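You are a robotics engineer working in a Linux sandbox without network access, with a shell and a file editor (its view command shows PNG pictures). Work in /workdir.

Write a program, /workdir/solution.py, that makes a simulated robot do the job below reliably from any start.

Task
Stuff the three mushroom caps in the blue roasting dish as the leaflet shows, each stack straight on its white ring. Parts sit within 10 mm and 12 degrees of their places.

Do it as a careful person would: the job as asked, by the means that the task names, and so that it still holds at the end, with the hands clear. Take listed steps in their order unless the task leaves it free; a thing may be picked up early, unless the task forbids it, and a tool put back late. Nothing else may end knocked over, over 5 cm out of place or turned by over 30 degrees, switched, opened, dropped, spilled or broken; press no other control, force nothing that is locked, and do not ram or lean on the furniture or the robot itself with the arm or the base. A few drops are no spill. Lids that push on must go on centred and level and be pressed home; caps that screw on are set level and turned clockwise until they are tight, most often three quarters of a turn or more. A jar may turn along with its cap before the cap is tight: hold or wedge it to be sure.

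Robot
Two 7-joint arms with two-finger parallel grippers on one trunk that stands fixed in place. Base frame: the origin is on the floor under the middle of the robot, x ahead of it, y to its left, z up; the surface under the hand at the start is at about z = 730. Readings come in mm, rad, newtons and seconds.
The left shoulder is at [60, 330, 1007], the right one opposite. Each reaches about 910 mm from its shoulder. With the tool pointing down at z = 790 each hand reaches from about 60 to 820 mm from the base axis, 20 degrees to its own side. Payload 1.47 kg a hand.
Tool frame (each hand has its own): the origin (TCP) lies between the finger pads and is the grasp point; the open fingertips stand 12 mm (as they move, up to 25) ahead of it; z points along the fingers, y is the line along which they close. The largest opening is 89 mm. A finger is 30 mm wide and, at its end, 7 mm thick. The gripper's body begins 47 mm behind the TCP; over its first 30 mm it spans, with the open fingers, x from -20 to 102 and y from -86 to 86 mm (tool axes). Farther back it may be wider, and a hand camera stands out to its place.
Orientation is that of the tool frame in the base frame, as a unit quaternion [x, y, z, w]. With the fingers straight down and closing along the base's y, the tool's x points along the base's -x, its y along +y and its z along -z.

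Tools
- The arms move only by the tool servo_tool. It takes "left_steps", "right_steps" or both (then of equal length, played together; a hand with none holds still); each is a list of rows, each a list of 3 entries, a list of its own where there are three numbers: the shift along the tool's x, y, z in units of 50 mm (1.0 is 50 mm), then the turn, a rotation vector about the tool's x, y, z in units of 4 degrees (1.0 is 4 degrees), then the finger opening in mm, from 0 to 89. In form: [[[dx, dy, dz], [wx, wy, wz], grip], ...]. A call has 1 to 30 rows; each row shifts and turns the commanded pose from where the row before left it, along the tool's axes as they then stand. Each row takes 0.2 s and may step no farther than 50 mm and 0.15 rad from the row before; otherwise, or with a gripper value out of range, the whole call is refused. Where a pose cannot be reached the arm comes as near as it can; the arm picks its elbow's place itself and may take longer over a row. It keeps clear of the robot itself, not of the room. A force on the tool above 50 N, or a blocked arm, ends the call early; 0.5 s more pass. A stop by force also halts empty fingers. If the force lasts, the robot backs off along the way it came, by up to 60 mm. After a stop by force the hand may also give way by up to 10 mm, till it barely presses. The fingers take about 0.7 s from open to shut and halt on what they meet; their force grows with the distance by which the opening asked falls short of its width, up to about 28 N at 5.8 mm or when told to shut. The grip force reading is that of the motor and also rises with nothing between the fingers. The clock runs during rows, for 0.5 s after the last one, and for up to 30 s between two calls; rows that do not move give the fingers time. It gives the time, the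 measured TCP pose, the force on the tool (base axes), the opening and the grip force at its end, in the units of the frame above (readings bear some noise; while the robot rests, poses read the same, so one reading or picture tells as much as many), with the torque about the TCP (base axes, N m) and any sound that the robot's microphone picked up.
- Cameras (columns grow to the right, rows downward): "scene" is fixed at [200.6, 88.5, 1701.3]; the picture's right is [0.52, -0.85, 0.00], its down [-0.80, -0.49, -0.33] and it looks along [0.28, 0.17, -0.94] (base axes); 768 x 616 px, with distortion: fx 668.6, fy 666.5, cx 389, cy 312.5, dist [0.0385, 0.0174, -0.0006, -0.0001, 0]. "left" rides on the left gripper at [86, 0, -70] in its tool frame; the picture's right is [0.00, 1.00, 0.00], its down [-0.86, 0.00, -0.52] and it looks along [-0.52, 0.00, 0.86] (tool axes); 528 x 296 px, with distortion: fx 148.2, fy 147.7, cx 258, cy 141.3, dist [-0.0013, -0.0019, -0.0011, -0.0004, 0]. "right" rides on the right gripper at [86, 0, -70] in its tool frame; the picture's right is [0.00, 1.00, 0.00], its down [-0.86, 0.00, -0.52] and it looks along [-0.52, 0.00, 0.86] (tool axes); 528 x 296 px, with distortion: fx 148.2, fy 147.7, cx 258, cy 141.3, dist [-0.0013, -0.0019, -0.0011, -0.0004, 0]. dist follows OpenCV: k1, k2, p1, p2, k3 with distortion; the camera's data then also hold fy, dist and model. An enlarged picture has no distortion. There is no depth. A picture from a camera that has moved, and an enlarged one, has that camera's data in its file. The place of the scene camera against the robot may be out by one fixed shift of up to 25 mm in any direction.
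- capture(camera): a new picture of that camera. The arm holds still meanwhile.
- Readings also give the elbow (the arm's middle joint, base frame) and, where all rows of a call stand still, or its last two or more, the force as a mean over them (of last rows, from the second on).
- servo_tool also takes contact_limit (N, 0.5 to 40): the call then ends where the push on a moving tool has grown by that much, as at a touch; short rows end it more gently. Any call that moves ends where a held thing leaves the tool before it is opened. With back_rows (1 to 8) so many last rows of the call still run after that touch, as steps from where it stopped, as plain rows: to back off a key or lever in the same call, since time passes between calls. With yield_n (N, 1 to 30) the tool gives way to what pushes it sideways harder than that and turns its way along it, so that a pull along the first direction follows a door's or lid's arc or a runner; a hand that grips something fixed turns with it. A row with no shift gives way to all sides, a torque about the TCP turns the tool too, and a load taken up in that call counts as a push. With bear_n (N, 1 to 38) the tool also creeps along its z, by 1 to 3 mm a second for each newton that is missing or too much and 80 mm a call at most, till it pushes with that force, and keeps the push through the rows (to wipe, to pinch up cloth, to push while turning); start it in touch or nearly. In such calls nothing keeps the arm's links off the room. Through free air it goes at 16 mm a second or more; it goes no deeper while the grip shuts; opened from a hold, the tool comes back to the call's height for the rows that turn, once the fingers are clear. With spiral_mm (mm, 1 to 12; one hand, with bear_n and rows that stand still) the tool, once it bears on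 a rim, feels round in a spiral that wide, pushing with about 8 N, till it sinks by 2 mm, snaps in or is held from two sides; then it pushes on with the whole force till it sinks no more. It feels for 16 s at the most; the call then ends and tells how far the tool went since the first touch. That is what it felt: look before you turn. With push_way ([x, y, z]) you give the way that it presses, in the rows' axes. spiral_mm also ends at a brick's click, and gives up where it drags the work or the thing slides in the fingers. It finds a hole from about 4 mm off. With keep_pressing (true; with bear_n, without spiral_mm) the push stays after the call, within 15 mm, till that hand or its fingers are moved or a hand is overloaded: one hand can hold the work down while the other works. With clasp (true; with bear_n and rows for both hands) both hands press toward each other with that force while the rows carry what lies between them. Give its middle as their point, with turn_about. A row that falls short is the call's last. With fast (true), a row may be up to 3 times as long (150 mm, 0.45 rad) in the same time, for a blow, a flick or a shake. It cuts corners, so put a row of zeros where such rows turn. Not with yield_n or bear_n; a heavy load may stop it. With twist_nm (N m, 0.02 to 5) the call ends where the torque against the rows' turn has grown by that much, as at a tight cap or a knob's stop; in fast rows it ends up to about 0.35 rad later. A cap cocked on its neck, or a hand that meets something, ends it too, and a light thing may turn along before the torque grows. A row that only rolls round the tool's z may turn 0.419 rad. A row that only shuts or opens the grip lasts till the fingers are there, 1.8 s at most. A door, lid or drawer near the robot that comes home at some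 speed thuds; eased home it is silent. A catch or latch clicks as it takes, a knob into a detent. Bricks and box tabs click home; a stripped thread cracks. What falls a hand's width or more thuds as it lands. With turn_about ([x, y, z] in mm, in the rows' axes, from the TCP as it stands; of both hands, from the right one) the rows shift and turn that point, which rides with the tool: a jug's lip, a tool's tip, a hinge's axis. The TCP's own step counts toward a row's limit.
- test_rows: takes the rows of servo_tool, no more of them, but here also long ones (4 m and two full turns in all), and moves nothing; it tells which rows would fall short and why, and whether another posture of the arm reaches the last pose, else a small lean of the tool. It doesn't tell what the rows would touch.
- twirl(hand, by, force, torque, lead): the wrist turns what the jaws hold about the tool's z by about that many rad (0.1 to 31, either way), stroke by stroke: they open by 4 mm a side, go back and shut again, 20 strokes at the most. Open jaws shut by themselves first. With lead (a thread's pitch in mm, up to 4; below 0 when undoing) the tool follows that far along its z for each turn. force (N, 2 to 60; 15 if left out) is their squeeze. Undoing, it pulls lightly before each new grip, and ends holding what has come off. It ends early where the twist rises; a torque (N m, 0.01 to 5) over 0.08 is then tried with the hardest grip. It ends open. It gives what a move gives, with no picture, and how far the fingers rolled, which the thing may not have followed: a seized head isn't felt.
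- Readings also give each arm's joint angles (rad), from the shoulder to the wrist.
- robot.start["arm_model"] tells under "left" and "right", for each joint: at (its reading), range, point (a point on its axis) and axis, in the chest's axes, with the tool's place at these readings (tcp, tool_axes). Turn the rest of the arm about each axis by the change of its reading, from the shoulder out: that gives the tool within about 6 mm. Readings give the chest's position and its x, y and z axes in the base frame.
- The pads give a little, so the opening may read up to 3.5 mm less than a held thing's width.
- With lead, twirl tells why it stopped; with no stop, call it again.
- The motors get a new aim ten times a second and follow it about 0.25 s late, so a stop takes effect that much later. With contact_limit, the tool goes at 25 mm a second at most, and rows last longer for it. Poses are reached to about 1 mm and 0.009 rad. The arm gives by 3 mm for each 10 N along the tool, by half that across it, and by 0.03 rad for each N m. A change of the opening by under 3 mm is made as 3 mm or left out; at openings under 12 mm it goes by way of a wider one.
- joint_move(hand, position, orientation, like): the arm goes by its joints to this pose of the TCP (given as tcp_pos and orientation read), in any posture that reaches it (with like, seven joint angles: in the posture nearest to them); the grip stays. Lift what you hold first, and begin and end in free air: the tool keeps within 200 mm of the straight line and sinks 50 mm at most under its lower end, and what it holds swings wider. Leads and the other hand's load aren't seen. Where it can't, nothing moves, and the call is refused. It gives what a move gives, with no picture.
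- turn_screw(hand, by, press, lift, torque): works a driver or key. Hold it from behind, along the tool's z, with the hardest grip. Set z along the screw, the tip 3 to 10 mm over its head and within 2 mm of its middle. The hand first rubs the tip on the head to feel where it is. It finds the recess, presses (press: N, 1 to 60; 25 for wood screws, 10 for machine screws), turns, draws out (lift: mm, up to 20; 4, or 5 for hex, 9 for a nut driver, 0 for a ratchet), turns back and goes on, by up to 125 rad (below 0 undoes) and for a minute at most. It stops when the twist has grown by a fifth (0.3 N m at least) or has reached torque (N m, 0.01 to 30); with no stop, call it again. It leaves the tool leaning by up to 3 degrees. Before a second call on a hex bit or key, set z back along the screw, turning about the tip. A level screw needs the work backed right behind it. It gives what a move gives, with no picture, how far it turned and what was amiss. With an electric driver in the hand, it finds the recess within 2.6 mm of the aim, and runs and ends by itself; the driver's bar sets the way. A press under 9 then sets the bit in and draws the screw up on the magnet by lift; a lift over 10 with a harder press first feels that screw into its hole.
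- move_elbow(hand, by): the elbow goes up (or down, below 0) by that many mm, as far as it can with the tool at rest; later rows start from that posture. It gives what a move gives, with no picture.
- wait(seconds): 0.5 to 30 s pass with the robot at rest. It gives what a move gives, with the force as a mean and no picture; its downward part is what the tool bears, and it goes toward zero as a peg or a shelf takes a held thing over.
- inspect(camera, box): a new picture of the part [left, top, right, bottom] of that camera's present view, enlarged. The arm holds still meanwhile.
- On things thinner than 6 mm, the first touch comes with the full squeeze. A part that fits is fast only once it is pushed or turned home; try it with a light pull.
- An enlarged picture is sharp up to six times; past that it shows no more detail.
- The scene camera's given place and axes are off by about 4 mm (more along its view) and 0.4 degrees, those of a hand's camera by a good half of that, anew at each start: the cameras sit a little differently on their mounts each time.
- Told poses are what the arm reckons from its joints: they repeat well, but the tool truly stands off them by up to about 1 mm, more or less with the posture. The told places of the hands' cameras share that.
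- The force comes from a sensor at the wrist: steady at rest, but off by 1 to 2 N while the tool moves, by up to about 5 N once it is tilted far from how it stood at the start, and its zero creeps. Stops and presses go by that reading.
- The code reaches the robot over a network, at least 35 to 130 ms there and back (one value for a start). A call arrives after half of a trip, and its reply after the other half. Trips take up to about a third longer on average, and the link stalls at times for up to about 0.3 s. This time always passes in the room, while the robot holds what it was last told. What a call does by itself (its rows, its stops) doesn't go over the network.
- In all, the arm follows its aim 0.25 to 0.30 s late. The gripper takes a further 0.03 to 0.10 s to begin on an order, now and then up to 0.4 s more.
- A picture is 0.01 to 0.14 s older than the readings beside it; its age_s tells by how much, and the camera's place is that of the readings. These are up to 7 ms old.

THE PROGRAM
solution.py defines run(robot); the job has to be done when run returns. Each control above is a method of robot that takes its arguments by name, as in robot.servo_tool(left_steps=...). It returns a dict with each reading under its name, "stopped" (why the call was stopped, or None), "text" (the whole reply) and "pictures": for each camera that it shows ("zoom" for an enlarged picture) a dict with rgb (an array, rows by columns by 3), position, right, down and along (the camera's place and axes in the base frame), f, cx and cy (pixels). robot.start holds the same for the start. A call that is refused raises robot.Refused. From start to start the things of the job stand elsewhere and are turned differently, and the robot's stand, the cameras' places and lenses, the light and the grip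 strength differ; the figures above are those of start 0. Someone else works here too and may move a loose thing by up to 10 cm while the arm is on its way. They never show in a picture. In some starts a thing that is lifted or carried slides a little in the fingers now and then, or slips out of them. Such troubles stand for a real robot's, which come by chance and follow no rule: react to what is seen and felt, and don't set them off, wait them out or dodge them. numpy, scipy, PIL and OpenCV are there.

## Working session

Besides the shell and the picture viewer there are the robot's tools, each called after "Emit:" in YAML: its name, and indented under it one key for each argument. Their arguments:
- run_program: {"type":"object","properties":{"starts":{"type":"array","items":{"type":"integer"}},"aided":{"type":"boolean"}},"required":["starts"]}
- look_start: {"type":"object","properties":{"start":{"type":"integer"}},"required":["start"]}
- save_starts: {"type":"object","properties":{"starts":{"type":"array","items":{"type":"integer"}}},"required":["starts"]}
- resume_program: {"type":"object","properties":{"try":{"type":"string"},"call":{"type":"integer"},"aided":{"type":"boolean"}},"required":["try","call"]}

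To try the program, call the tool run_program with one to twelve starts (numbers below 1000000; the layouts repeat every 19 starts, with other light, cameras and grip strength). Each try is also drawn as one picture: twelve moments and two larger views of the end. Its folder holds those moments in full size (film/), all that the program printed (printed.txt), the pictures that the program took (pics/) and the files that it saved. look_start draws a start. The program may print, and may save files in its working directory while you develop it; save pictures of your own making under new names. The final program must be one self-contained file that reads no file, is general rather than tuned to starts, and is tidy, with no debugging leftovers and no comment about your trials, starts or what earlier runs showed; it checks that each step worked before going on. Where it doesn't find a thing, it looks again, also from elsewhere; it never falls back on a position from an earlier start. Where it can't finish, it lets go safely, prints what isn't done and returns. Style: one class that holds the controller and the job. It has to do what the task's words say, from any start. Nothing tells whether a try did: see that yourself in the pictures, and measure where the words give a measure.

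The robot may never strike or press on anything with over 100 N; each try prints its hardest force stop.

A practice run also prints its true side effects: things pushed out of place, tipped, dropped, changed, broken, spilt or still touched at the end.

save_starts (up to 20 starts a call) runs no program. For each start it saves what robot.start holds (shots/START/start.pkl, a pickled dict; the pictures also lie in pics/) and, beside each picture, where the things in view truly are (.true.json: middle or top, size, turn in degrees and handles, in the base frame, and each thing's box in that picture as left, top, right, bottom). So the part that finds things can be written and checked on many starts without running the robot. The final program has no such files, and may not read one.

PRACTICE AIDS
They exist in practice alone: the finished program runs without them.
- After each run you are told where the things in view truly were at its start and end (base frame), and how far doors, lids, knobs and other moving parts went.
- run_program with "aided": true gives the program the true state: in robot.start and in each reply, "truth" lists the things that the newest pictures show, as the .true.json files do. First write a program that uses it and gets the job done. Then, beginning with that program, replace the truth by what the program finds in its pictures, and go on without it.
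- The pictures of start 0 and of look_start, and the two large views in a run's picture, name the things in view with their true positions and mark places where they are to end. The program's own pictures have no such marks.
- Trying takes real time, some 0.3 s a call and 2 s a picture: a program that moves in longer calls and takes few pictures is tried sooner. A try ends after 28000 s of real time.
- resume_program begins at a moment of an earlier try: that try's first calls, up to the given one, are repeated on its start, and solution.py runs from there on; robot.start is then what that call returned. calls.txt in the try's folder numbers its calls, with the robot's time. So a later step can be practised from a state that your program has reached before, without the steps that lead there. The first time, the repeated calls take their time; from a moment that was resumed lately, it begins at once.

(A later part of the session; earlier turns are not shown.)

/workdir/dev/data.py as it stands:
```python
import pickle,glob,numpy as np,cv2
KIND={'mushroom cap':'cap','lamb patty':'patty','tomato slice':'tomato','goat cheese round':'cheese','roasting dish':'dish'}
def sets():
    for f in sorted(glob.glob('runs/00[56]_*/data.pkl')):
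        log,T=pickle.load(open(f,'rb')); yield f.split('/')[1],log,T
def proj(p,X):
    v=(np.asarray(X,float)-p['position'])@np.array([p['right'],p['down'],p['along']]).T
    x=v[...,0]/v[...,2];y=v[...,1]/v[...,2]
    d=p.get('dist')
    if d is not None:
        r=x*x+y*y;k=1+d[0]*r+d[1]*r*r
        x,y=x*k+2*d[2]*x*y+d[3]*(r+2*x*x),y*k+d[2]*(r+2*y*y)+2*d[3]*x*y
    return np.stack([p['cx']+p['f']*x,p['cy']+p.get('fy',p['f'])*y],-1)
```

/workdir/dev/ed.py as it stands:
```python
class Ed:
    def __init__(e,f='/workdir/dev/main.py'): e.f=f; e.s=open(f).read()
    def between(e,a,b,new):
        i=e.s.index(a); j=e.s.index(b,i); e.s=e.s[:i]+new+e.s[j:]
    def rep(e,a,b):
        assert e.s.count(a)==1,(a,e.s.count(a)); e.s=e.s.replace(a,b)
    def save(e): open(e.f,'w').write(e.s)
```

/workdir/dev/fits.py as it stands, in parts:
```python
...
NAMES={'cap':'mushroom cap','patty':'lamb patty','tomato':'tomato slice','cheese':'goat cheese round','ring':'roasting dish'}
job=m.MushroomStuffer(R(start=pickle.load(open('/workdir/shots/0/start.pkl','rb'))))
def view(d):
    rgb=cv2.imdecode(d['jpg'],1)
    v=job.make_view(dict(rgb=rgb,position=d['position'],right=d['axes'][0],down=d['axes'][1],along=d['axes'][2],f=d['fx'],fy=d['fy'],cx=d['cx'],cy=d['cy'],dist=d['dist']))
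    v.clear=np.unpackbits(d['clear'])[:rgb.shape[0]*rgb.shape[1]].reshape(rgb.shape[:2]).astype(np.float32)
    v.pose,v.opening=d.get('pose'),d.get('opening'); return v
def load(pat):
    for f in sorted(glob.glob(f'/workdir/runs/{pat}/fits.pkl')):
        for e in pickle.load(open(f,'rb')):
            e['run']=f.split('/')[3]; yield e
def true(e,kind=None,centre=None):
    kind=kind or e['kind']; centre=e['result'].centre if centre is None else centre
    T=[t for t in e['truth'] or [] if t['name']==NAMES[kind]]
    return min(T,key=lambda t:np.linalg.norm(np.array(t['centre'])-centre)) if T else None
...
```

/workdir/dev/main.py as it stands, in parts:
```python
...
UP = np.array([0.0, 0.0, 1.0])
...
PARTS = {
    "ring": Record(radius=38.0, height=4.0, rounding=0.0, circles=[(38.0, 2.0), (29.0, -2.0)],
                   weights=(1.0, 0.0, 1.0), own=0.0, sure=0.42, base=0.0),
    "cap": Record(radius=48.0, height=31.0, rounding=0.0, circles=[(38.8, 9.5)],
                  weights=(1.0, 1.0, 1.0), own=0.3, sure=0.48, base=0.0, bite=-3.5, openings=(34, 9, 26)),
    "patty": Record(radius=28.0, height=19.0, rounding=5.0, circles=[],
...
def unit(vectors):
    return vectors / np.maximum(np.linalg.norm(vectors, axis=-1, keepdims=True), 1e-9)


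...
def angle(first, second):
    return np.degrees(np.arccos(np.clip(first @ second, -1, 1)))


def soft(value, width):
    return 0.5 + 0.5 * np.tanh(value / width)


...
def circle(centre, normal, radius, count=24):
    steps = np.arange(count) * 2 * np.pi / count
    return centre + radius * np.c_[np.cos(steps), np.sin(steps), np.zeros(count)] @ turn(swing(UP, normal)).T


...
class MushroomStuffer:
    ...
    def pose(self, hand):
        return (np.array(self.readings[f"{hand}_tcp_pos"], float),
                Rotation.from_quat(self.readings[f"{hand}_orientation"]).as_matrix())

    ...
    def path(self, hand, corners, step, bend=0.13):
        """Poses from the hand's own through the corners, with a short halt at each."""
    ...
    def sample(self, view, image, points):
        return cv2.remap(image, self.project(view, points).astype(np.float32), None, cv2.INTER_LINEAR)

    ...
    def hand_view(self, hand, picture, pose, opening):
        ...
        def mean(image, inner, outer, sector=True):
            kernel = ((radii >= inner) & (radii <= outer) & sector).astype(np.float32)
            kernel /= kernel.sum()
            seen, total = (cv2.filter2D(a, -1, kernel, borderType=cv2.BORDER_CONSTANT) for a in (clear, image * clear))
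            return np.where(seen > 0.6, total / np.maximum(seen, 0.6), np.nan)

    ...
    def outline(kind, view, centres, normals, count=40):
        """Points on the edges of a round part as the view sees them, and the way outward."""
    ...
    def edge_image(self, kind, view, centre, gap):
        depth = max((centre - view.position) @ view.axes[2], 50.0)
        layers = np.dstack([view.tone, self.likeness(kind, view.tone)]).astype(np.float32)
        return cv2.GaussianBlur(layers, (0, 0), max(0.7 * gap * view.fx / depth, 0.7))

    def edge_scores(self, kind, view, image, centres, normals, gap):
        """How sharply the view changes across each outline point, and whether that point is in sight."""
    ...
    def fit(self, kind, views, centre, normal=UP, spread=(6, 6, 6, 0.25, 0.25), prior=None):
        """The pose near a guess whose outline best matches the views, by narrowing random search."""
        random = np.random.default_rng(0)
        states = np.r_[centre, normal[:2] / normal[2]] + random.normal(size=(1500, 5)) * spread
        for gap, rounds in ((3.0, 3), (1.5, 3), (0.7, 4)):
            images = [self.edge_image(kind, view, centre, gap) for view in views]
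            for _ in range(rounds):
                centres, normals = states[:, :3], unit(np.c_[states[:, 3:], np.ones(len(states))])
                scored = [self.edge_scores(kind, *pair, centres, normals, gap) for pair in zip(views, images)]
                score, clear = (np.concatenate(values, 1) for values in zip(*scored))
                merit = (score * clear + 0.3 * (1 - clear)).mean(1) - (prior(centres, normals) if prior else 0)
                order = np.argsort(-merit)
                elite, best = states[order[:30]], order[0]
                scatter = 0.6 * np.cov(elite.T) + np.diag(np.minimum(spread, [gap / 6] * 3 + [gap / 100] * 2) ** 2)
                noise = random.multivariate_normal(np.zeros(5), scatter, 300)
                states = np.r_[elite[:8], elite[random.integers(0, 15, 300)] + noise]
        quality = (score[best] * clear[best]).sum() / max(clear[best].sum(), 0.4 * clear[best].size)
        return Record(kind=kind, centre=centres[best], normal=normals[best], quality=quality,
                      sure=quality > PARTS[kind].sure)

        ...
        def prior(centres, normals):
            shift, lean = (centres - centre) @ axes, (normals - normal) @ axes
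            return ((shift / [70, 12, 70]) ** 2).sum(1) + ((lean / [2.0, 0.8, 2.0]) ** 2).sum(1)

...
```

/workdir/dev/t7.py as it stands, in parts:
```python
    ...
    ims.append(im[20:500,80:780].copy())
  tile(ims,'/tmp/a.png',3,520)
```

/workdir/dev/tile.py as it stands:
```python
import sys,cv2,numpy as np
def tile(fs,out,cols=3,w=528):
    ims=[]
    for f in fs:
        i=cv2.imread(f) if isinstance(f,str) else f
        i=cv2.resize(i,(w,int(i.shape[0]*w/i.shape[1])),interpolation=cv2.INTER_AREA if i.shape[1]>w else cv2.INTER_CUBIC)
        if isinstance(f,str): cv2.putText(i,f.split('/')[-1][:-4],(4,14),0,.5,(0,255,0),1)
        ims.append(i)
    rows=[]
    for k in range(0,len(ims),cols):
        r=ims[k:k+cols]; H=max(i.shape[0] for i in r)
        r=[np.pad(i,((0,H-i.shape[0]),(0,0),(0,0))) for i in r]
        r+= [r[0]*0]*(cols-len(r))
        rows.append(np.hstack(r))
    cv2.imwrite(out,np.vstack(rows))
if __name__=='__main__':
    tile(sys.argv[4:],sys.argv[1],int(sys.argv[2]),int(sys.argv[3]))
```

Emit:
run_program:
  starts: [0,2,4,7]
  aided: true

```text
start 0: the program ran to its end; ended at 311 s after 276 calls; force stops 0; side effects: none; picture: runs/019_start0/film.png
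truly, at the start (base frame, mm): roasting dish middle [638.0, 213.0, 741.0], turned -93.0 degrees; mushroom cap middle [485.0, 366.0, 745.0], turned 91.0 degrees; lamb patty middle [464.0, -48.0, 747.0], turned 89.0 degrees; tomato slice middle [404.0, 467.0, 736.0], turned -14.0 degrees; goat cheese round middle [324.0, 52.0, 746.0], turned -164.0 degrees; mushroom cap middle [479.0, 202.0, 745.0], turned 126.0 degrees; lamb patty middle [547.0, -80.0, 747.0], turned 8.0 degrees; tomato slice middle [326.0, 220.0, 745.0], turned 149.0 degrees; goat cheese round middle [332.0, -21.0, 748.0], turned -52.0 degrees; mushroom cap middle [469.0, 58.0, 745.0], turned -175.0 degrees; lamb patty middle [644.0, -41.0, 747.0], turned -46.0 degrees; tomato slice middle [367.0, 134.0, 746.0], turned 140.0 degrees; goat cheese round middle [399.0, -100.0, 748.0], turned 163.0 degrees; lamb skewer middle [594.0, 487.0, 829.0], turned 90.0 degrees; topping board middle [367.0, 115.0, 735.0], turned -90.0 degrees; lamb skewer middle [658.0, 487.0, 829.0], turned 137.0 degrees
truly, at the end (base frame, mm): roasting dish middle [638.0, 213.0, 741.0], turned -93.0 degrees; mushroom cap middle [485.0, 366.0, 745.0], turned 91.0 degrees; lamb patty middle [464.0, -48.0, 747.0], turned 90.0 degrees; tomato slice middle [404.0, 467.0, 736.0], turned -14.0 degrees; goat cheese round middle [324.0, 52.0, 746.0], turned -164.0 degrees; mushroom cap middle [479.0, 202.0, 745.0], turned 126.0 degrees; lamb patty middle [548.0, -80.0, 747.0], turned 8.0 degrees; tomato slice middle [326.0, 220.0, 745.0], turned 149.0 degrees; goat cheese round middle [332.0, -21.0, 748.0], turned -52.0 degrees; mushroom cap middle [469.0, 58.0, 745.0], turned -175.0 degrees; lamb patty middle [645.0, -40.0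, 747.0], turned -46.0 degrees; tomato slice middle [367.0, 134.0, 746.0], turned 140.0 degrees; goat cheese round middle [399.0, -100.0, 748.0], turned 163.0 degrees; mixing wheel middle [392.0, -375.0, 754.0], turned 90.0 degrees; lamb skewer middle [589.0, 551.0, 829.0], turned -176.0 degrees; lamb skewer middle [591.0, 613.0, 829.0], turned -82.0 degrees
55 [464. -48.] 1.2 !0.1 0.1 0.1 0.1 0.1 0.1 0.0 0.2 0.1 0.1 0.0 0.0 0.1 0.1 0.1 0.1 0.1
54 [548. -80.] !2.1 !2.5 1.8 !2.8 !2.1 2.6 1.3 2.2 3.0 2.3 2.9 2.0 2.8 1.8 2.4 1.6 2.2 2.9

start 2: the program ran to its end; ended at 326 s after 285 calls; force stops 0; side effects: none; picture: runs/019_start2/film.png
truly, at the start (base frame, mm): roasting dish middle [579.0, 31.0, 741.0], turned -88.0 degrees; mushroom cap middle [420.0, 105.0, 745.0], turned 90.0 degrees; lamb patty middle [414.0, -299.0, 745.0], turned 27.0 degrees; tomato slice middle [324.0, 208.0, 736.0], turned 90.0 degrees; goat cheese round middle [317.0, -145.0, 748.0], turned 90.0 degrees; mushroom cap middle [420.0, -17.0, 745.0], turned 140.0 degrees; lamb patty middle [529.0, -281.0, 747.0], turned -142.0 degrees; tomato slice middle [287.0, 120.0, 746.0], turned -73.0 degrees; goat cheese round middle [317.0, -211.0, 748.0], turned 90.0 degrees; mushroom cap middle [420.0, -139.0, 745.0], turned -170.0 degrees; lamb patty middle [705.0, -274.0, 739.0], turned -156.0 degrees; tomato slice middle [317.0, -66.0, 746.0], turned 140.0 degrees; goat cheese round middle [317.0, -277.0, 748.0], turned 90.0 degrees; lamb skewer middle [544.0, 287.0, 829.0], turned 90.0 degrees; patty board middle [500.0, -243.0, 734.0], turned -90.0 degrees; lamb skewer middle [608.0, 288.0, 829.0], turned 137.0 degrees
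truly, at the end (base frame, mm): roasting dish middle [579.0, 31.0, 741.0], turned -88.0 degrees; mushroom cap middle [420.0, 105.0, 745.0], turned 90.0 degrees; lamb patty middle [414.0, -299.0, 745.0], turned 27.0 degrees; tomato slice middle [324.0, 208.0, 736.0], turned 90.0 degrees; goat cheese round middle [317.0, -145.0, 748.0], turned 90.0 degrees; mushroom cap middle [420.0, -17.0, 745.0], turned 140.0 degrees; lamb patty middle [528.0, -280.0, 747.0], turned -143.0 degrees; tomato slice middle [287.0, 120.0, 746.0], turned -73.0 degrees; goat cheese round middle [317.0, -211.0, 748.0], turned 90.0 degrees; mushroom cap middle [420.0, -139.0, 745.0], turned -170.0 degrees; lamb patty middle [705.0, -274.0, 739.0], turned -156.0 degrees; tomato slice middle [317.0, -66.0, 746.0], turned 140.0 degrees; goat cheese round middle [317.0, -277.0, 748.0], turned 90.0 degrees; mixing wheel middle [342.0, -575.0, 754.0], turned 90.0 degrees; spout cap middle [342.0, -490.0, 748.0], turned 90.0 degrees; drying board middle [387.0, -530.0, 739.0], turned -90.0 degrees
55 [ 414. -298.] 0.8 !0.3 0.1 0.2 0.2 0.5 0.3 0.2 0.1 0.1 0.1 0.1 0.1 0.1 0.1 0.1 0.1 0.1
54 [ 529. -280.] 1.4 !2.5 !1.8 1.8 0.1 0.1 0.0 0.1 0.1 0.1 0.1 0.0 0.1 0.1 0.1 0.1 0.0 0.1

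start 4: the program ran to its end; ended at 307 s after 277 calls; force stops 0; side effects: none; picture: runs/019_start4/film.png
truly, at the start (base frame, mm): roasting dish middle [691.0, 136.0, 741.0], turned -90.0 degrees; mushroom cap middle [559.0, 310.0, 745.0], turned 96.0 degrees; lamb patty middle [510.0, -149.0, 745.0], turned 172.0 degrees; tomato slice middle [417.0, 250.0, 746.0], turned 90.0 degrees; goat cheese round middle [417.0, 5.0, 748.0], turned 90.0 degrees; mushroom cap middle [533.0, 144.0, 745.0], turned 147.0 degrees; lamb patty middle [600.0, -93.0, 747.0], turned 160.0 degrees; tomato slice middle [453.0, 382.0, 736.0], turned 170.0 degrees; goat cheese round middle [417.0, -61.0, 748.0], turned 90.0 degrees; mushroom cap middle [543.0, 14.0, 745.0], turned 177.0 degrees; lamb patty middle [765.0, -121.0, 739.0], turned 168.0 degrees; tomato slice middle [417.0, 84.0, 746.0], turned 140.0 degrees; goat cheese round middle [388.0, -143.0, 748.0], turned 70.0 degrees; patty board middle [600.0, -93.0, 734.0], turned -90.0 degrees; shaker lid middle [527.0, -332.0, 766.0], turned 90.0 degrees; lamb skewer middle [644.0, 437.0, 829.0], turned 90.0 degrees
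truly, at the end (base frame, mm): roasting dish middle [691.0, 136.0, 741.0], turned -90.0 degrees; mushroom cap middle [559.0, 310.0, 745.0], turned 96.0 degrees; lamb patty middle [509.0, -149.0, 745.0], turned 172.0 degrees; tomato slice middle [417.0, 250.0, 746.0], turned 90.0 degrees; goat cheese round middle [417.0, 5.0, 748.0], turned 90.0 degrees; mushroom cap middle [533.0, 144.0, 745.0], turned 147.0 degrees; lamb patty middle [600.0, -92.0, 747.0], turned 161.0 degrees; tomato slice middle [453.0, 382.0, 736.0], turned 170.0 degrees; goat cheese round middle [417.0, -61.0, 748.0], turned 90.0 degrees; mushroom cap middle [543.0, 14.0, 745.0], turned 177.0 degrees; lamb patty middle [765.0, -121.0, 739.0], turned 168.0 degrees; tomato slice middle [417.0, 84.0, 746.0], turned 140.0 degrees; goat cheese round middle [388.0, -143.0, 748.0], turned 70.0 degrees; mixing wheel middle [442.0, -425.0, 754.0], turned 90.0 degrees; spout cap middle [442.0, -340.0, 748.0], turned 90.0 degrees; sealing ring middle [527.0, -425.0, 750.0], turned 90.0 degrees
55 [ 510. -149.] 1.9 !0.2 0.3 0.2 0.2 0.1 0.1 0.1 0.1 0.1 0.1 0.2 0.0 0.1 !0.1 0.1 0.1 0.0
54 [600. -93.] 1.9 1.8 2.6 2.2 2.1 !3.1 2.0 2.5 2.8 2.2 2.3 2.4 1.6 2.3 2.9 2.4 2.0 !1.8

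start 7: the program ran to its end; ended at 294 s after 277 calls; force stops 0; side effects: none; picture: runs/019_start7/film.png
truly, at the start (base frame, mm): roasting dish middle [651.0, 135.0, 741.0], turned -87.0 degrees; mushroom cap middle [474.0, 327.0, 745.0], turned 86.0 degrees; lamb patty middle [465.0, -144.0, 747.0], turned 61.0 degrees; tomato slice middle [359.0, 363.0, 736.0], turned 140.0 degrees; goat cheese round middle [348.0, -10.0, 748.0], turned -157.0 degrees; mushroom cap middle [477.0, 165.0, 745.0], turned 143.0 degrees; lamb patty middle [559.0, -96.0, 747.0], turned 161.0 degrees; tomato slice middle [367.0, 167.0, 746.0], turned 115.0 degrees; goat cheese round middle [367.0, -74.0, 748.0], turned 1.0 degrees; mushroom cap middle [498.0, 29.0, 745.0], turned -176.0 degrees; lamb patty middle [667.0, -148.0, 745.0], turned 174.0 degrees; tomato slice middle [326.0, 71.0, 745.0], turned 95.0 degrees; goat cheese round middle [332.0, -148.0, 748.0], turned -40.0 degrees; patty board middle [559.0, -96.0, 734.0], turned -89.0 degrees; shaker lid middle [477.0, -332.0, 766.0], turned 90.0 degrees; lamb skewer middle [594.0, 437.0, 829.0], turned 90.0 degrees
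truly, at the end (base frame, mm): roasting dish middle [651.0, 135.0, 741.0], turned -87.0 degrees; mushroom cap middle [474.0, 327.0, 745.0], turned 86.0 degrees; lamb patty middle [465.0, -145.0, 747.0], turned 61.0 degrees; tomato slice middle [359.0, 363.0, 736.0], turned 140.0 degrees; goat cheese round middle [348.0, -10.0, 748.0], turned -157.0 degrees; mushroom cap middle [477.0, 165.0, 745.0], turned 143.0 degrees; lamb patty middle [559.0, -95.0, 747.0], turned 163.0 degrees; tomato slice middle [367.0, 167.0, 746.0], turned 115.0 degrees; goat cheese round middle [367.0, -74.0, 748.0], turned 1.0 degrees; mushroom cap middle [498.0, 29.0, 745.0], turned -176.0 degrees; lamb patty middle [667.0, -149.0, 745.0], turned 174.0 degrees; tomato slice middle [326.0, 71.0, 745.0], turned 95.0 degrees; goat cheese round middle [332.0, -148.0, 748.0], turned -40.0 degrees; mixing wheel middle [392.0, -425.0, 754.0], turned 90.0 degrees; sealing ring middle [477.0, -425.0, 750.0], turned 90.0 degrees; spout cap middle [392.0, -340.0, 748.0], turned 90.0 degrees
55 [ 465. -143.] 1.1 !0.1 0.0 !0.1 0.1 0.1 0.0 0.0 0.0 0.1 0.1 0.1 0.1 0.1 0.0 0.1 0.1 0.1
54 [559. -95.] 2.2 1.8 !2.0 2.2 !1.9 !1.9 !1.8 !1.9 1.1 1.4 0.7 !1.6 1.2 !0.8 0.6 0.5 0.8 0.7
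```

```bash
cd /workdir; python3 - <<'E'
import sys;sys.path.insert(0,'dev')
from ed import Ed
e=Ed()
e.rep("rounding=2.0, circles=[(19.9, 7.0)],","rounding=2.0, circles=[],")
e.between("    def edge_scores(","    # ---------------------------------------------------------------- planning",'''    def edge_scores(self, kind, view, image, centres, normals, gap):
        """How sharply the view changes across each outline point, and whether that point is in sight."""
        points, outward = self.outline(kind, view, centres, normals)
        inner, outer = points - gap * outward, points + gap * outward
        change = self.sample(view, image, inner) - self.sample(view, image, outer)
        strength = np.linalg.norm(change[..., :3] * PARTS[kind].weights, axis=-1)
        clear = np.minimum(self.sample(view, view.clear, inner), self.sample(view, view.clear, outer))
        return strength / (strength + 0.25) + PARTS[kind].own * change[..., 3], clear

    def crease_scores(self, kind, view, image, centres, normals, gap):
        """How plainly the view shows the edge between a part's top and its near side."""
        shape = PARTS[kind]
        sight = view.position - centres
        near = unit(sight - normals * (sight * normals).sum(1, keepdims=True))[:, None]
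        steps = np.linspace(-1.1, 1.1, 15)[:, None]
        outward = np.cos(steps) * near + np.sin(steps) * np.cross(normals[:, None], near)
        points = (centres + (shape.height / 2 - 0.3 * shape.rounding) * normals)[:, None]
        points = points + (shape.radius - 0.3 * shape.rounding) * outward
        inner, outer = (self.sample(view, image, points + way * gap * outward) for way in (-1, 1))
        strength = np.linalg.norm((inner - outer)[..., :3], axis=-1)
        facing = soft((sight[:, None] * outward).sum(-1) - shape.radius - 15, 10)
        on_part = np.minimum(inner[..., 3], outer[..., 3]) ** 2 * self.sample(view, view.clear, points)
        return (strength / (strength + 0.08) * on_part * facing).mean(1)

    def fit(self, kind, views, centre, normal=UP, spread=(6, 6, 6, 0.25, 0.25), prior=None):
        """The pose near a guess whose outline best matches the views, by narrowing random search."""
        random, shape = np.random.default_rng(0), PARTS[kind]
        states = np.r_[centre, normal[:2] / normal[2]] + random.normal(size=(1500, 5)) * spread
        for gap, rounds in ((3.0, 3), (1.5, 3), (0.7, 4)):
            pairs = [(view, self.edge_image(kind, view, centre, gap)) for view in views]
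            for _ in range(rounds):
                centres, normals = states[:, :3], unit(np.c_[states[:, 3:], np.ones(len(states))])
                scored = [self.edge_scores(kind, *pair, centres, normals, gap) for pair in pairs]
                score, clear = (np.concatenate(values, 1) for values in zip(*scored))
                merit = (score * clear + 0.3 * (1 - clear)).mean(1) - (prior(centres, normals) if prior else 0)
                if shape.crease:
                    creases = [self.crease_scores(kind, *pair, centres, normals, gap) for pair in pairs]
                    merit += shape.crease * np.mean(creases, 0)
                order = np.argsort(-merit)
                elite, best = states[order[:30]], order[0]
                scatter = 0.6 * np.cov(elite.T) + np.diag(np.minimum(spread, [gap / 6] * 3 + [gap / 100] * 2) ** 2)
                noise = random.multivariate_normal(np.zeros(5), scatter, 300)
                states = np.r_[elite[:8], elite[random.integers(0, 15, 300)] + noise]
        quality = (score[best] * clear[best]).sum() / max(clear[best].sum(), 0.4 * clear[best].size)
        return Record(kind=kind, centre=centres[best], normal=normals[best], quality=quality, merit=merit[best],
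                      sure=quality > shape.sure)

    def settle_tilt(self, found, views):
        """Tries the part lying level and leaning each way, as outlines alone leave look-alike tilts."""
        level = self.fit(found.kind, views, found.centre, spread=(2, 2, 2, 0, 0))
        leaning = [self.fit(found.kind, views, found.centre, unit(lean), (2, 2, 2, 0.12, 0.12))
                   for lean in circle(UP, UP, 0.45, 5)]
        best = max(leaning + [found], key=lambda one: one.merit)
        return best if best.merit > level.merit + 0.02 else level

''')
for k,c in (('own=0.0, sure=0.42',0),('own=0.3, sure=0.48',0),('own=0.3, sure=0.42',0),('own=0.5, sure=0.6',0.2),('own=0.3, sure=0.5,',0.2)):
    e.rep(k,f'crease={float(c)}, '+k)
e.save()
E
cat > dev/t8.py <<'E'
import sys;sys.path.insert(0,'dev')
from fits import *
import data
def cases(kind):
    for e in load('01[7-9]_*'):
        if e['kind']==kind and len(e['views'])==3 and e['who']=='locate':
            t=true(e)
            if np.linalg.norm(e['centre']-t['centre'])<20: yield e['run'][2:]+':%d'%e['n'],[view(v) for v in e['views']],e['centre'],t
    M=pickle.load(open('dev/mount.pkl','rb'))
    for name,log,T in data.sets():
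        for h in m.SIDES: job.mount_errors[h]=M[name,h]
        for k,t in T.items():
            if k[0]==NAMES[kind]:
                W=[job.hand_view(e['hand'],e['pic'],e['pose'],e['grip'][e['hand']]) for e in log if e['tag']==('look',k)]
                if len(W)>=3: yield name[2:],W[:3],np.r_[np.array(t['centre'][:2])+[3,-2],746],t
if __name__=='__main__':
  kind=sys.argv[1]; flat=[]
  for name,V,g,t in cases(kind):
    s=''; tt=min(t['tilt'],180-t['tilt']); row=[]
    for c in eval(sys.argv[2]):
        m.PARTS[kind].crease=c
        f=job.fit(kind,V,g,spread=(7,7,6,.25,.25)); b=job.settle_tilt(f,V); l=job.fit(kind,V,f.centre,spread=(2,2,2,0,0))
        s+=' | %2.0f>%2.0f az%4.0f q%.2f d%.3f e%.1f'%(m.angle(f.normal,m.UP),m.angle(b.normal,m.UP),np.degrees(np.arctan2(b.normal[1],b.normal[0])),b.quality,b.merit-l.merit,np.linalg.norm(b.centre-t['centre']))
        row.append((m.angle(f.normal,m.UP),m.angle(b.normal,m.UP),b.quality,np.linalg.norm(b.centre-t['centre'])))
    if tt>3 or max(r[1] for r in row)>6: print(name.ljust(15),'%2d'%tt,s)
    if tt<=3: flat.append(row)
  flat=np.array(flat); np.set_printoptions(precision=2); print(len(flat),'flat mean',flat.mean(0).tolist().__repr__()[:0],flat.mean(0),'max',flat.max(0),'min q',flat.min(0)[:,2])
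E
(python3 dev/t8.py cheese '[0,.2,.4]' > /tmp/c.txt &  python3 dev/t8.py tomato '[0,.2]' > /tmp/t.txt; wait); cat /tmp/c.txt /tmp/t.txt
```

```text
8_start0:609    30  | 30>31 az-178 q0.83 d0.261 e1.3 | 32>32 az-179 q0.83 d0.288 e1.3 | 32>32 az 180 q0.82 d0.299 e1.4
8_start1:588    28  | 28>28 az 180 q0.90 d0.231 e1.9 | 29>28 az-179 q0.90 d0.275 e1.9 | 29>29 az-179 q0.89 d0.320 e1.9
8_start1:613    18  | 18>18 az-177 q0.93 d0.180 e1.7 | 17>17 az-179 q0.93 d0.232 e1.6 | 16>16 az-180 q0.92 d0.287 e1.6
8_start1:665    28  | 27>27 az-180 q0.90 d0.305 e1.9 | 28>28 az-180 q0.90 d0.354 e1.9 | 28>28 az-179 q0.90 d0.406 e1.9
6_start1        29  | 30>30 az-179 q0.81 d0.077 e1.1 | 19>26 az 170 q0.78 d0.054 e0.9 | 18>21 az 175 q0.76 d0.054 e1.2
6_start1        18  | 16>16 az 180 q0.85 d0.068 e0.8 | 13>13 az 169 q0.84 d0.096 e0.7 | 13>13 az 170 q0.84 d0.133 e0.8
6_start19       31  | 31>31 az 180 q0.84 d0.087 e1.2 | 22>24 az-172 q0.80 d0.046 e1.3 | 21>21 az 170 q0.78 d0.050 e1.4
6_start3        24  | 22>23 az 174 q0.80 d0.085 e0.7 | 15>15 az 168 q0.78 d0.107 e0.8 | 15>15 az 171 q0.78 d0.144 e0.8
42 flat mean  [[3.01 0.   0.78 1.17]
 [2.64 0.95 0.77 1.19]
 [3.01 2.42 0.77 1.2 ]] max [[22.73  0.    0.96  2.32]
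 [ 4.95  5.17  0.96  2.28]
 [ 5.17  5.15  0.96  2.24]] min q [0.64 0.64 0.64]
8_start0:566    22  | 20>20 az-180 q1.09 d0.460 e1.1 | 20>21 az-178 q1.09 d0.474 e1.2
8_start5:444    20  | 18>18 az 178 q1.08 d0.356 e0.8 | 19>19 az-178 q1.07 d0.389 e0.9
5_start26       22  | 23>23 az-179 q1.06 d0.232 e1.7 | 22>22 az-176 q1.06 d0.262 e1.6
6_start19       22  | 23>23 az-179 q1.07 d0.254 e1.2 | 23>23 az-178 q1.07 d0.285 e1.2
6_start3        13  | 12>12 az 100 q1.01 d0.195 e1.4 | 12>12 az  99 q1.01 d0.254 e1.4
6_start5        20  | 24>24 az-178 q1.02 d0.197 e1.9 | 22>22 az-179 q1.02 d0.212 e1.8
6_start9        19  | 21>21 az 180 q1.06 d0.186 e1.0 | 16>17 az 179 q1.06 d0.207 e1.0
38 flat mean  [[1.14 0.   1.04 1.21]
 [1.26 0.   1.03 1.22]] max [[3.27 0.   1.09 2.18]
 [2.5  0.   1.08 2.22]] min q [0.94 0.94]
```

```bash
cd /workdir; python3 - <<'E'
import sys,re;sys.path.insert(0,'dev')
from ed import Ed
e=Ed()
e.between("    def crease_scores(","    def fit(","")
e.rep('''                if shape.crease:
                    creases = [self.crease_scores(kind, *pair, centres, normals, gap) for pair in pairs]
                    merit += shape.crease * np.mean(creases, 0)
''','')
e.rep("random, shape = np.random.default_rng(0), PARTS[kind]","random = np.random.default_rng(0)")
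e.rep("sure=quality > shape.sure)","sure=quality > PARTS[kind].sure)")
e.s=re.sub(r'crease=[\d.]+, ','',e.s)
e.save()
e=Ed('dev/t8.py')
e.rep("m.PARTS[kind].crease=c","vars(m.PARTS[kind]).update(c)")
e.save()
E
python3 dev/t8.py patty '[dict(radius=28,rounding=5),dict(radius=27.5,rounding=5),dict(radius=28,rounding=7)]' > /tmp/c.txt & python3 - <<'E'
import sys;sys.path.insert(0,'dev')
from fits import *
for e in load('01[78]_*'):
    if e['who'] in('check_hold','pick','seat_shift') and e['kind'] in('cheese',):
        v=view(e['views'][0]); c,n=e['centre'],e['normal']; ax=v.pose[1]
        pr=(lambda C,N:(((C-c)@ax/[70,12,70])**2).sum(1)+(((N-n)@ax/[2,.8,2])**2).sum(1)) if e['who']=='check_hold' else None
        r=job.fit(e['kind'],[v],c,n,e['spread'],pr); t=true(e)
        print(e['run'][2:],e['n'],e['who'][:5],'q%.2f'%r.quality,(r.centre-t['centre']),round(m.angle(r.normal,m.UP)),t['tilt'],end=' || ')
E
wait; echo; cat /tmp/c.txt
```

```text
8_start0 613 pick q0.49 [-2.8 -0.3 -2.5] 2 30 || 8_start0 623 check q0.83 [-5.2  0.5 -4.7] 23 29 || 8_start0 631 check q0.56 [-2.4  0.3  3.7] 8 31 || 8_start0 665 pick q0.99 [-0.8 -0.1  0.6] 2 0 || 8_start0 674 check q0.93 [-3.1 -0.4 -2.1] 8 1 || 8_start0 680 check q0.85 [-1.5  0.1 -2.3] 22 29 || 8_start0 710 pick q0.73 [-0.6 -0.4  0.7] 0 0 || 8_start0 719 check q0.64 [-0.2 -0.5  1.5] 1 2 || 8_start0 723 check q0.87 [-0.9 -0.4 -0. ] 5 2 || 8_start0 761 pick q0.83 [-0.5 -0.5  0.8] 0 0 || 8_start0 770 check q0.67 [-0.4  0.9 -0.9] 6 0 || 8_start0 778 check q0.94 [-1.7 -0.8 -0.2] 2 1 || 8_start1 545 pick q0.79 [ 0.5 -0.7 -0.4] 3 0 || 8_start1 554 check q0.67 [-0.8  1.1 -2.3] 5 0 || 8_start1 558 check q0.90 [-0.8 -0.3 -2.4] 4 3 || 8_start1 596 pick q0.70 [ 0.2 -0.8 -2.4] 22 28 || 8_start1 617 pick q0.49 [-1.5  0.4 -0.8] 21 18 || 8_start1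 627 check q0.56 [-0.2  0.7  4.3] 17 18 || 8_start1 635 check q0.52 [ 2.3  2.3 14. ] 7 36 || 8_start1 673 pick q0.76 [ 0.   1.  -2.7] 17 28 || 8_start1 683 check q0.62 [-0.3  0.8 -2. ] 7 26 || 8_start1 687 check q0.94 [ 0.7 -1.1  0.6] 6 9 || 8_start10 560 pick q0.88 [-0.4  0.8 -0.7] 3 0 || 8_start10 569 check q0.89 [-0.2  0.1 -1.2] 5 0 || 8_start10 573 check q0.85 [-0.1  1.4 -3.8] 15 25 || 8_start10 603 pick q0.98 [ 0.8  0.9 -0.4] 18 0 || 8_start10 612 check q0.95 [-1.5  0.2 -2.9] 12 0 || 8_start10 618 check q0.88 [-1.1  0.9 -3.4] 7 19 || 8_start10 652 pick q0.74 [-0.4 -0.1  0.4] 1 0 || 8_start10 661 check q0.62 [-0.2  0.2 -0.4] 3 0 || 8_start10 665 check q0.94 [-1.  -0.5 -2.7] 6 1 || 8_start10 699 pick q0.88 [ 0.6  0.9 -0.3] 3 0 || 8_start10 708 check q0.90 [-0.1  0.7 -1.4] 7 1 || 8_start10 712 check q0.89 [ 0.6  0.8 -1.8] 12 25 || 8_start10 784 pick q1.00 [0.1 0.7 0.4] 2 0 || 8_start10 793 check q0.97 [-1.7  0.4 -2. ] 6 0 || 8_start10 796 check q0.22 [-6.6 11.7 94. ] 34 157 || 8_start10 881 pick q0.92 [-0.7  3.2  1.4] 2 180 || 8_start10 890 check q0.88 [ 0.4  0.1 -1.4] 6 179 || 8_start10 894 check q0.88 [ 0.5  0.5 -2.3] 23 150 || 8_start5 537 pick q0.92 [-0.4  0.6  0.7] 1 0 || 8_start5 546 check q0.87 [-2.2 -1.3 -1.3] 7 1 || 8_start5 550 check q0.87 [-1.2  0.1 -1.7] 25 31 || 8_start5 584 pick q0.73 [0.1 0.6 0.1] 2 0 || 8_start5 593 check q0.60 [-0.3  1.6 -1.5] 7 0 || 8_start5 601 check q0.92 [-1.8  1.2 -2.7] 12 1 || 8_start5 635 pick q0.90 [-0.5  0.8  0.4] 1 0 || 8_start5 644 check q0.92 [-2.2  0.5 -0. ] 3 1 || 8_start5 648 check q0.87 [-3.2  1.5 -1.6] 2 1 || 
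7_start0:325     1  |  6> 0 az   0 q0.60 d0.000 e1.0 |  7> 0 az   0 q0.62 d0.000 e1.4 |  6> 6 az-151 q0.65 d0.027 e2.5
7_start0:377     2  |  9> 9 az 168 q0.61 d0.042 e1.5 |  6> 6 az 155 q0.64 d0.025 e1.8 |  4> 0 az   0 q0.62 d0.000 e1.8
7_start0:463     2  | 12>12 az 149 q0.63 d0.048 e2.0 |  8> 8 az 154 q0.67 d0.046 e2.3 |  8> 8 az 158 q0.67 d0.041 e2.9
7_start0:509     2  | 11>11 az 145 q0.63 d0.045 e2.8 |  8> 8 az 157 q0.67 d0.045 e3.1 |  8> 8 az 158 q0.67 d0.040 e3.6
7_start0:518     2  | 12>12 az 148 q0.64 d0.046 e2.3 |  8> 8 az 154 q0.68 d0.045 e2.7 |  8> 8 az 156 q0.67 d0.040 e3.2
7_start0:527     2  | 12>12 az 146 q0.61 d0.043 e2.9 | 11>11 az 157 q0.65 d0.044 e3.4 | 10>10 az 160 q0.65 d0.043 e3.7
7_start0:636     2  |  8> 8 az 148 q0.62 d0.045 e1.9 |  8> 8 az 151 q0.66 d0.047 e2.3 |  8> 8 az 160 q0.66 d0.038 e2.9
7_start0:645     2  | 11>11 az 142 q0.62 d0.043 e2.4 |  9> 9 az 140 q0.66 d0.044 e2.6 |  9> 9 az 160 q0.66 d0.039 e3.2
7_start0:654     2  | 11>11 az 141 q0.62 d0.041 e2.3 |  9> 9 az 147 q0.66 d0.042 e2.5 |  9> 9 az 154 q0.66 d0.038 e3.1
7_start0:662     2  | 12>12 az 140 q0.62 d0.042 e2.3 |  9>10 az 145 q0.66 d0.043 e2.6 |  9> 9 az 161 q0.66 d0.039 e3.1
7_start1:229     0  | 10>10 az 141 q0.61 d0.035 e1.6 |  9> 9 az 123 q0.64 d0.020 e2.7 |  8> 8 az 117 q0.65 d0.023 e2.9
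8_start1:279     0  |  4> 0 az   0 q0.59 d0.000 e1.3 |  6> 0 az   0 q0.60 d0.000 e1.7 |  9> 9 az 174 q0.62 d0.024 e3.2
8_start10:214   17  | 15>15 az -95 q0.63 d0.124 e0.7 | 14>14 az -86 q0.63 d0.102 e0.7 | 13>13 az -82 q0.63 d0.094 e0.5
9_start2:81     13  | 12>12 az -89 q0.67 d0.128 e1.5 | 11>11 az -94 q0.67 d0.092 e1.6 |  8> 8 az -85 q0.64 d0.060 e1.6
9_start4:73     13  | 12>12 az -89 q0.64 d0.112 e0.8 | 11>11 az -87 q0.62 d0.076 e0.2 | 11>11 az -73 q0.62 d0.064 e0.8
9_start7:73     19  | 18>17 az -87 q0.70 d0.203 e1.3 | 16>16 az -85 q0.69 d0.183 e1.4 | 14>14 az -80 q0.67 d0.153 e1.4
5_start10       17  | 17>17 az -92 q0.59 d0.105 e1.8 | 16>16 az -96 q0.58 d0.102 e1.5 | 15>15 az-103 q0.57 d0.089 e1.3
5_start26       19  | 18>18 az -86 q0.63 d0.124 e1.2 | 17>17 az -94 q0.63 d0.130 e0.9 | 15>15 az -98 q0.62 d0.127 e1.0
5_start26       13  | 13>13 az -88 q0.65 d0.099 e0.4 | 12>12 az -97 q0.65 d0.092 e0.2 | 11>11 az-106 q0.65 d0.100 e0.3
6_start19        0  |  3> 0 az   0 q0.62 d0.000 e1.5 |  6> 6 az-144 q0.62 d0.030 e2.3 |  7> 7 az-155 q0.62 d0.036 e2.4
6_start21       13  | 12>12 az -85 q0.65 d0.111 e1.0 | 12>12 az-104 q0.65 d0.107 e0.9 | 11>11 az-111 q0.64 d0.099 e0.8
6_start23       13  | 13>12 az -97 q0.62 d0.096 e0.9 | 14>12 az-108 q0.61 d0.070 e0.5 | 13>13 az -80 q0.61 d0.072 e1.5
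6_start27       15  | 15>15 az -92 q0.64 d0.117 e0.6 | 17>17 az -93 q0.64 d0.111 e0.9 | 16>16 az -98 q0.64 d0.111 e0.9
6_start3        19  | 20>20 az -93 q0.61 d0.120 e0.9 | 18>18 az -97 q0.61 d0.107 e0.6 | 16>16 az-101 q0.60 d0.110 e0.5
6_start9         0  |  3> 0 az   0 q0.57 d0.000 e2.2 |  7> 7 az-169 q0.54 d0.023 e2.3 |  8> 0 az   0 q0.53 d0.000 e2.9
6_start9        15  | 16>16 az -94 q0.67 d0.131 e2.4 | 15>15 az-103 q0.64 d0.118 e2.5 | 14>14 az-109 q0.64 d0.109 e2.5
66 flat mean  [[3.19 1.63 0.59 1.55]
 [4.17 1.5  0.6  2.  ]
 [4.58 1.74 0.59 2.37]] max [[12.29 12.37  0.71  3.75]
 [11.19 11.19  0.72  3.42]
 [ 9.59  9.59  0.73  3.7 ]] min q [0.51 0.52 0.51]
```

```bash
cd /workdir; python3 - <<'E'
import sys,re;sys.path.insert(0,'dev')
from fits import *
ims=[];prev=None
for e in load('018_*'):
    if e['who']=='check_hold' and e['kind'] in('cheese','tomato'):
        v=view(e['views'][0]); t=true(e); p,ax=v.pose
        l=[l for l in open(f"runs/{e['run']}/moves.txt") if l.startswith('%d '%e['n'])][0]
        print(e['run'][2:],e['n'],e['kind'][0],re.search(r'yaw \S+ lean \S+',l).group(0)[4:].replace('lean ',''),re.search(r' w (\S+ \S+ \S+)',l).group(1)[3:],((np.array(t['centre'])-p)@ax).round(),t['tilt'],end=' | ' if prev!=1 else '\n'); prev=1-(prev or 0)
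        if (e['run'][4:],e['n']) in [('start0',674),('start0',680),('start5',546),('start5',550),('start10',708),('start10',712)]: ims.append(v.rgb[...,::-1].copy())
tile(ims,'/tmp/a.png',3,440)
E
```

```text
8_start0 493 t 160 1 48.5 0.9 [ 0.  0. 20.] 1 | 8_start0 497 t 180 0 48.5 0.6 [ 0. -0. 20.] 0
8_start0 536 t 180 1 47.4 1.2 [-1.  0. 20.] 1 | 8_start0 540 t 180 0 47.4 1.8 [-1. -0. 20.] 1
8_start0 579 t 180 20 46.6 1.3 [ 0. -1. 19.] 22 | 8_start0 583 t 180 0 46.6 1.2 [-0. -1. 19.] 2
8_start0 623 c 170 3 39.2 8.0 [-0.  0. 21.] 29 | 8_start0 631 c 180 0 39.2 8.2 [-1.  1. 20.] 31
8_start0 674 c 180 1 39.2 8.0 [ 2.  0. 20.] 1 | 8_start0 680 c 170 27 39.2 7.3 [ 2.  0. 21.] 29
8_start0 719 c 100 0 38.9 4.3 [-1.  1. 21.] 2 | 8_start0 723 c 180 0 38.9 4.3 [-1.  0. 21.] 2
8_start0 770 c 90 0 39.2 7.5 [-1.  0. 20.] 0 | 8_start0 778 c 180 1 39.2 7.3 [ 0. -1. 20.] 1
8_start1 424 t 140 2 47.7 1.6 [-3. -1. 21.] 0 | 8_start1 428 t 160 0 47.7 1.2 [-2. -1. 20.] 2
8_start1 468 t 160 3 48.3 1.0 [-2.  0. 19.] 0 | 8_start1 472 t 140 0 48.3 1.1 [-2. -1. 19.] 3
8_start1 511 t 150 9 47.4 1.2 [-6.  0. 21.] 0 | 8_start1 515 t 180 10 47.4 1.8 [-6. -1. 23.] 1
8_start1 554 c 120 3 39.0 7.9 [-1.  0. 19.] 0 | 8_start1 558 c 180 0 39.0 7.6 [-2. -0. 20.] 3
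8_start1 627 c -140 11 39.0 7.8 [-9.  0. 25.] 18 | 8_start1 635 c -170 10 39.0 7.5 [-8.  1. 26.] 36
8_start1 683 c 50 17 40.3 15.3 [ 1.  0. 20.] 26 | 8_start1 687 c 170 29 40.0 13.8 [ 2.  0. 20.] 9
8_start10 436 t 120 0 48.3 1.4 [-0. -1. 20.] 0 | 8_start10 440 t 180 0 48.3 1.1 [ 1. -1. 19.] 0
8_start10 479 t 160 0 48.3 0.8 [ 0. -1. 20.] 0 | 8_start10 483 t 220 0 48.3 0.9 [-0. -0. 20.] 0
8_start10 526 t -90 3 48.3 1.3 [-1.  0. 18.] 0 | 8_start10 530 t -180 0 48.3 1.2 [-0.  1. 20.] 4
8_start10 569 c -130 3 39.6 4.6 [-1. -0. 19.] 0 | 8_start10 573 c -180 23 39.6 5.7 [-2.  1. 18.] 25
8_start10 612 c -150 2 38.7 4.2 [-9.  1. 22.] 0 | 8_start10 618 c -180 20 38.7 3.9 [-8.  1. 23.] 19
8_start10 661 c 90 1 39.3 4.2 [ 1. -1. 20.] 0 | 8_start10 665 c 220 0 39.3 4.2 [ 1. -0. 20.] 1
8_start10 708 c -120 7 38.7 5.0 [-5. -0. 20.] 1 | 8_start10 712 c -150 32 38.7 5.2 [-6. -1. 20.] 25
8_start10 793 c -160 2 39.3 4.0 [-1.  0. 19.] 0 | 8_start10 796 c -160 2 37.2 0.0 [  2.   8. 104.] 157
8_start10 890 c -90 2 39.6 3.7 [-1. -1. 22.] 179 | 8_start10 894 c -170 27 39.6 3.9 [-1.  0. 21.] 150
8_start5 414 t 100 2 48.4 1.4 [-0.  0. 21.] 0 | 8_start5 418 t 180 0 48.4 1.0 [-1. -0. 21.] 1
8_start5 457 t 180 18 48.4 1.1 [-2. -0. 20.] 19 | 8_start5 461 t 180 0 48.4 0.5 [-1.  1. 21.] 2
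8_start5 500 t 140 9 48.4 1.2 [ 4.  0. 22.] 1 | 8_start5 504 t 180 10 48.4 0.6 [ 5. -0. 22.] 1
8_start5 546 c -140 1 38.6 5.0 [ 0. -0. 22.] 1 | 8_start5 550 c -180 30 38.6 4.4 [-1.  0. 21.] 31
8_start5 593 c 90 1 38.6 4.1 [ 1. -0. 20.] 0 | 8_start5 601 c 180 1 38.6 4.7 [ 1.  0. 21.] 1
8_start5 644 c -160 21 38.6 4.9 [ 7.  1. 23.] 1 | 8_start5 648 c -190 20 38.6 4.4 [ 7.  0. 22.] 1
```

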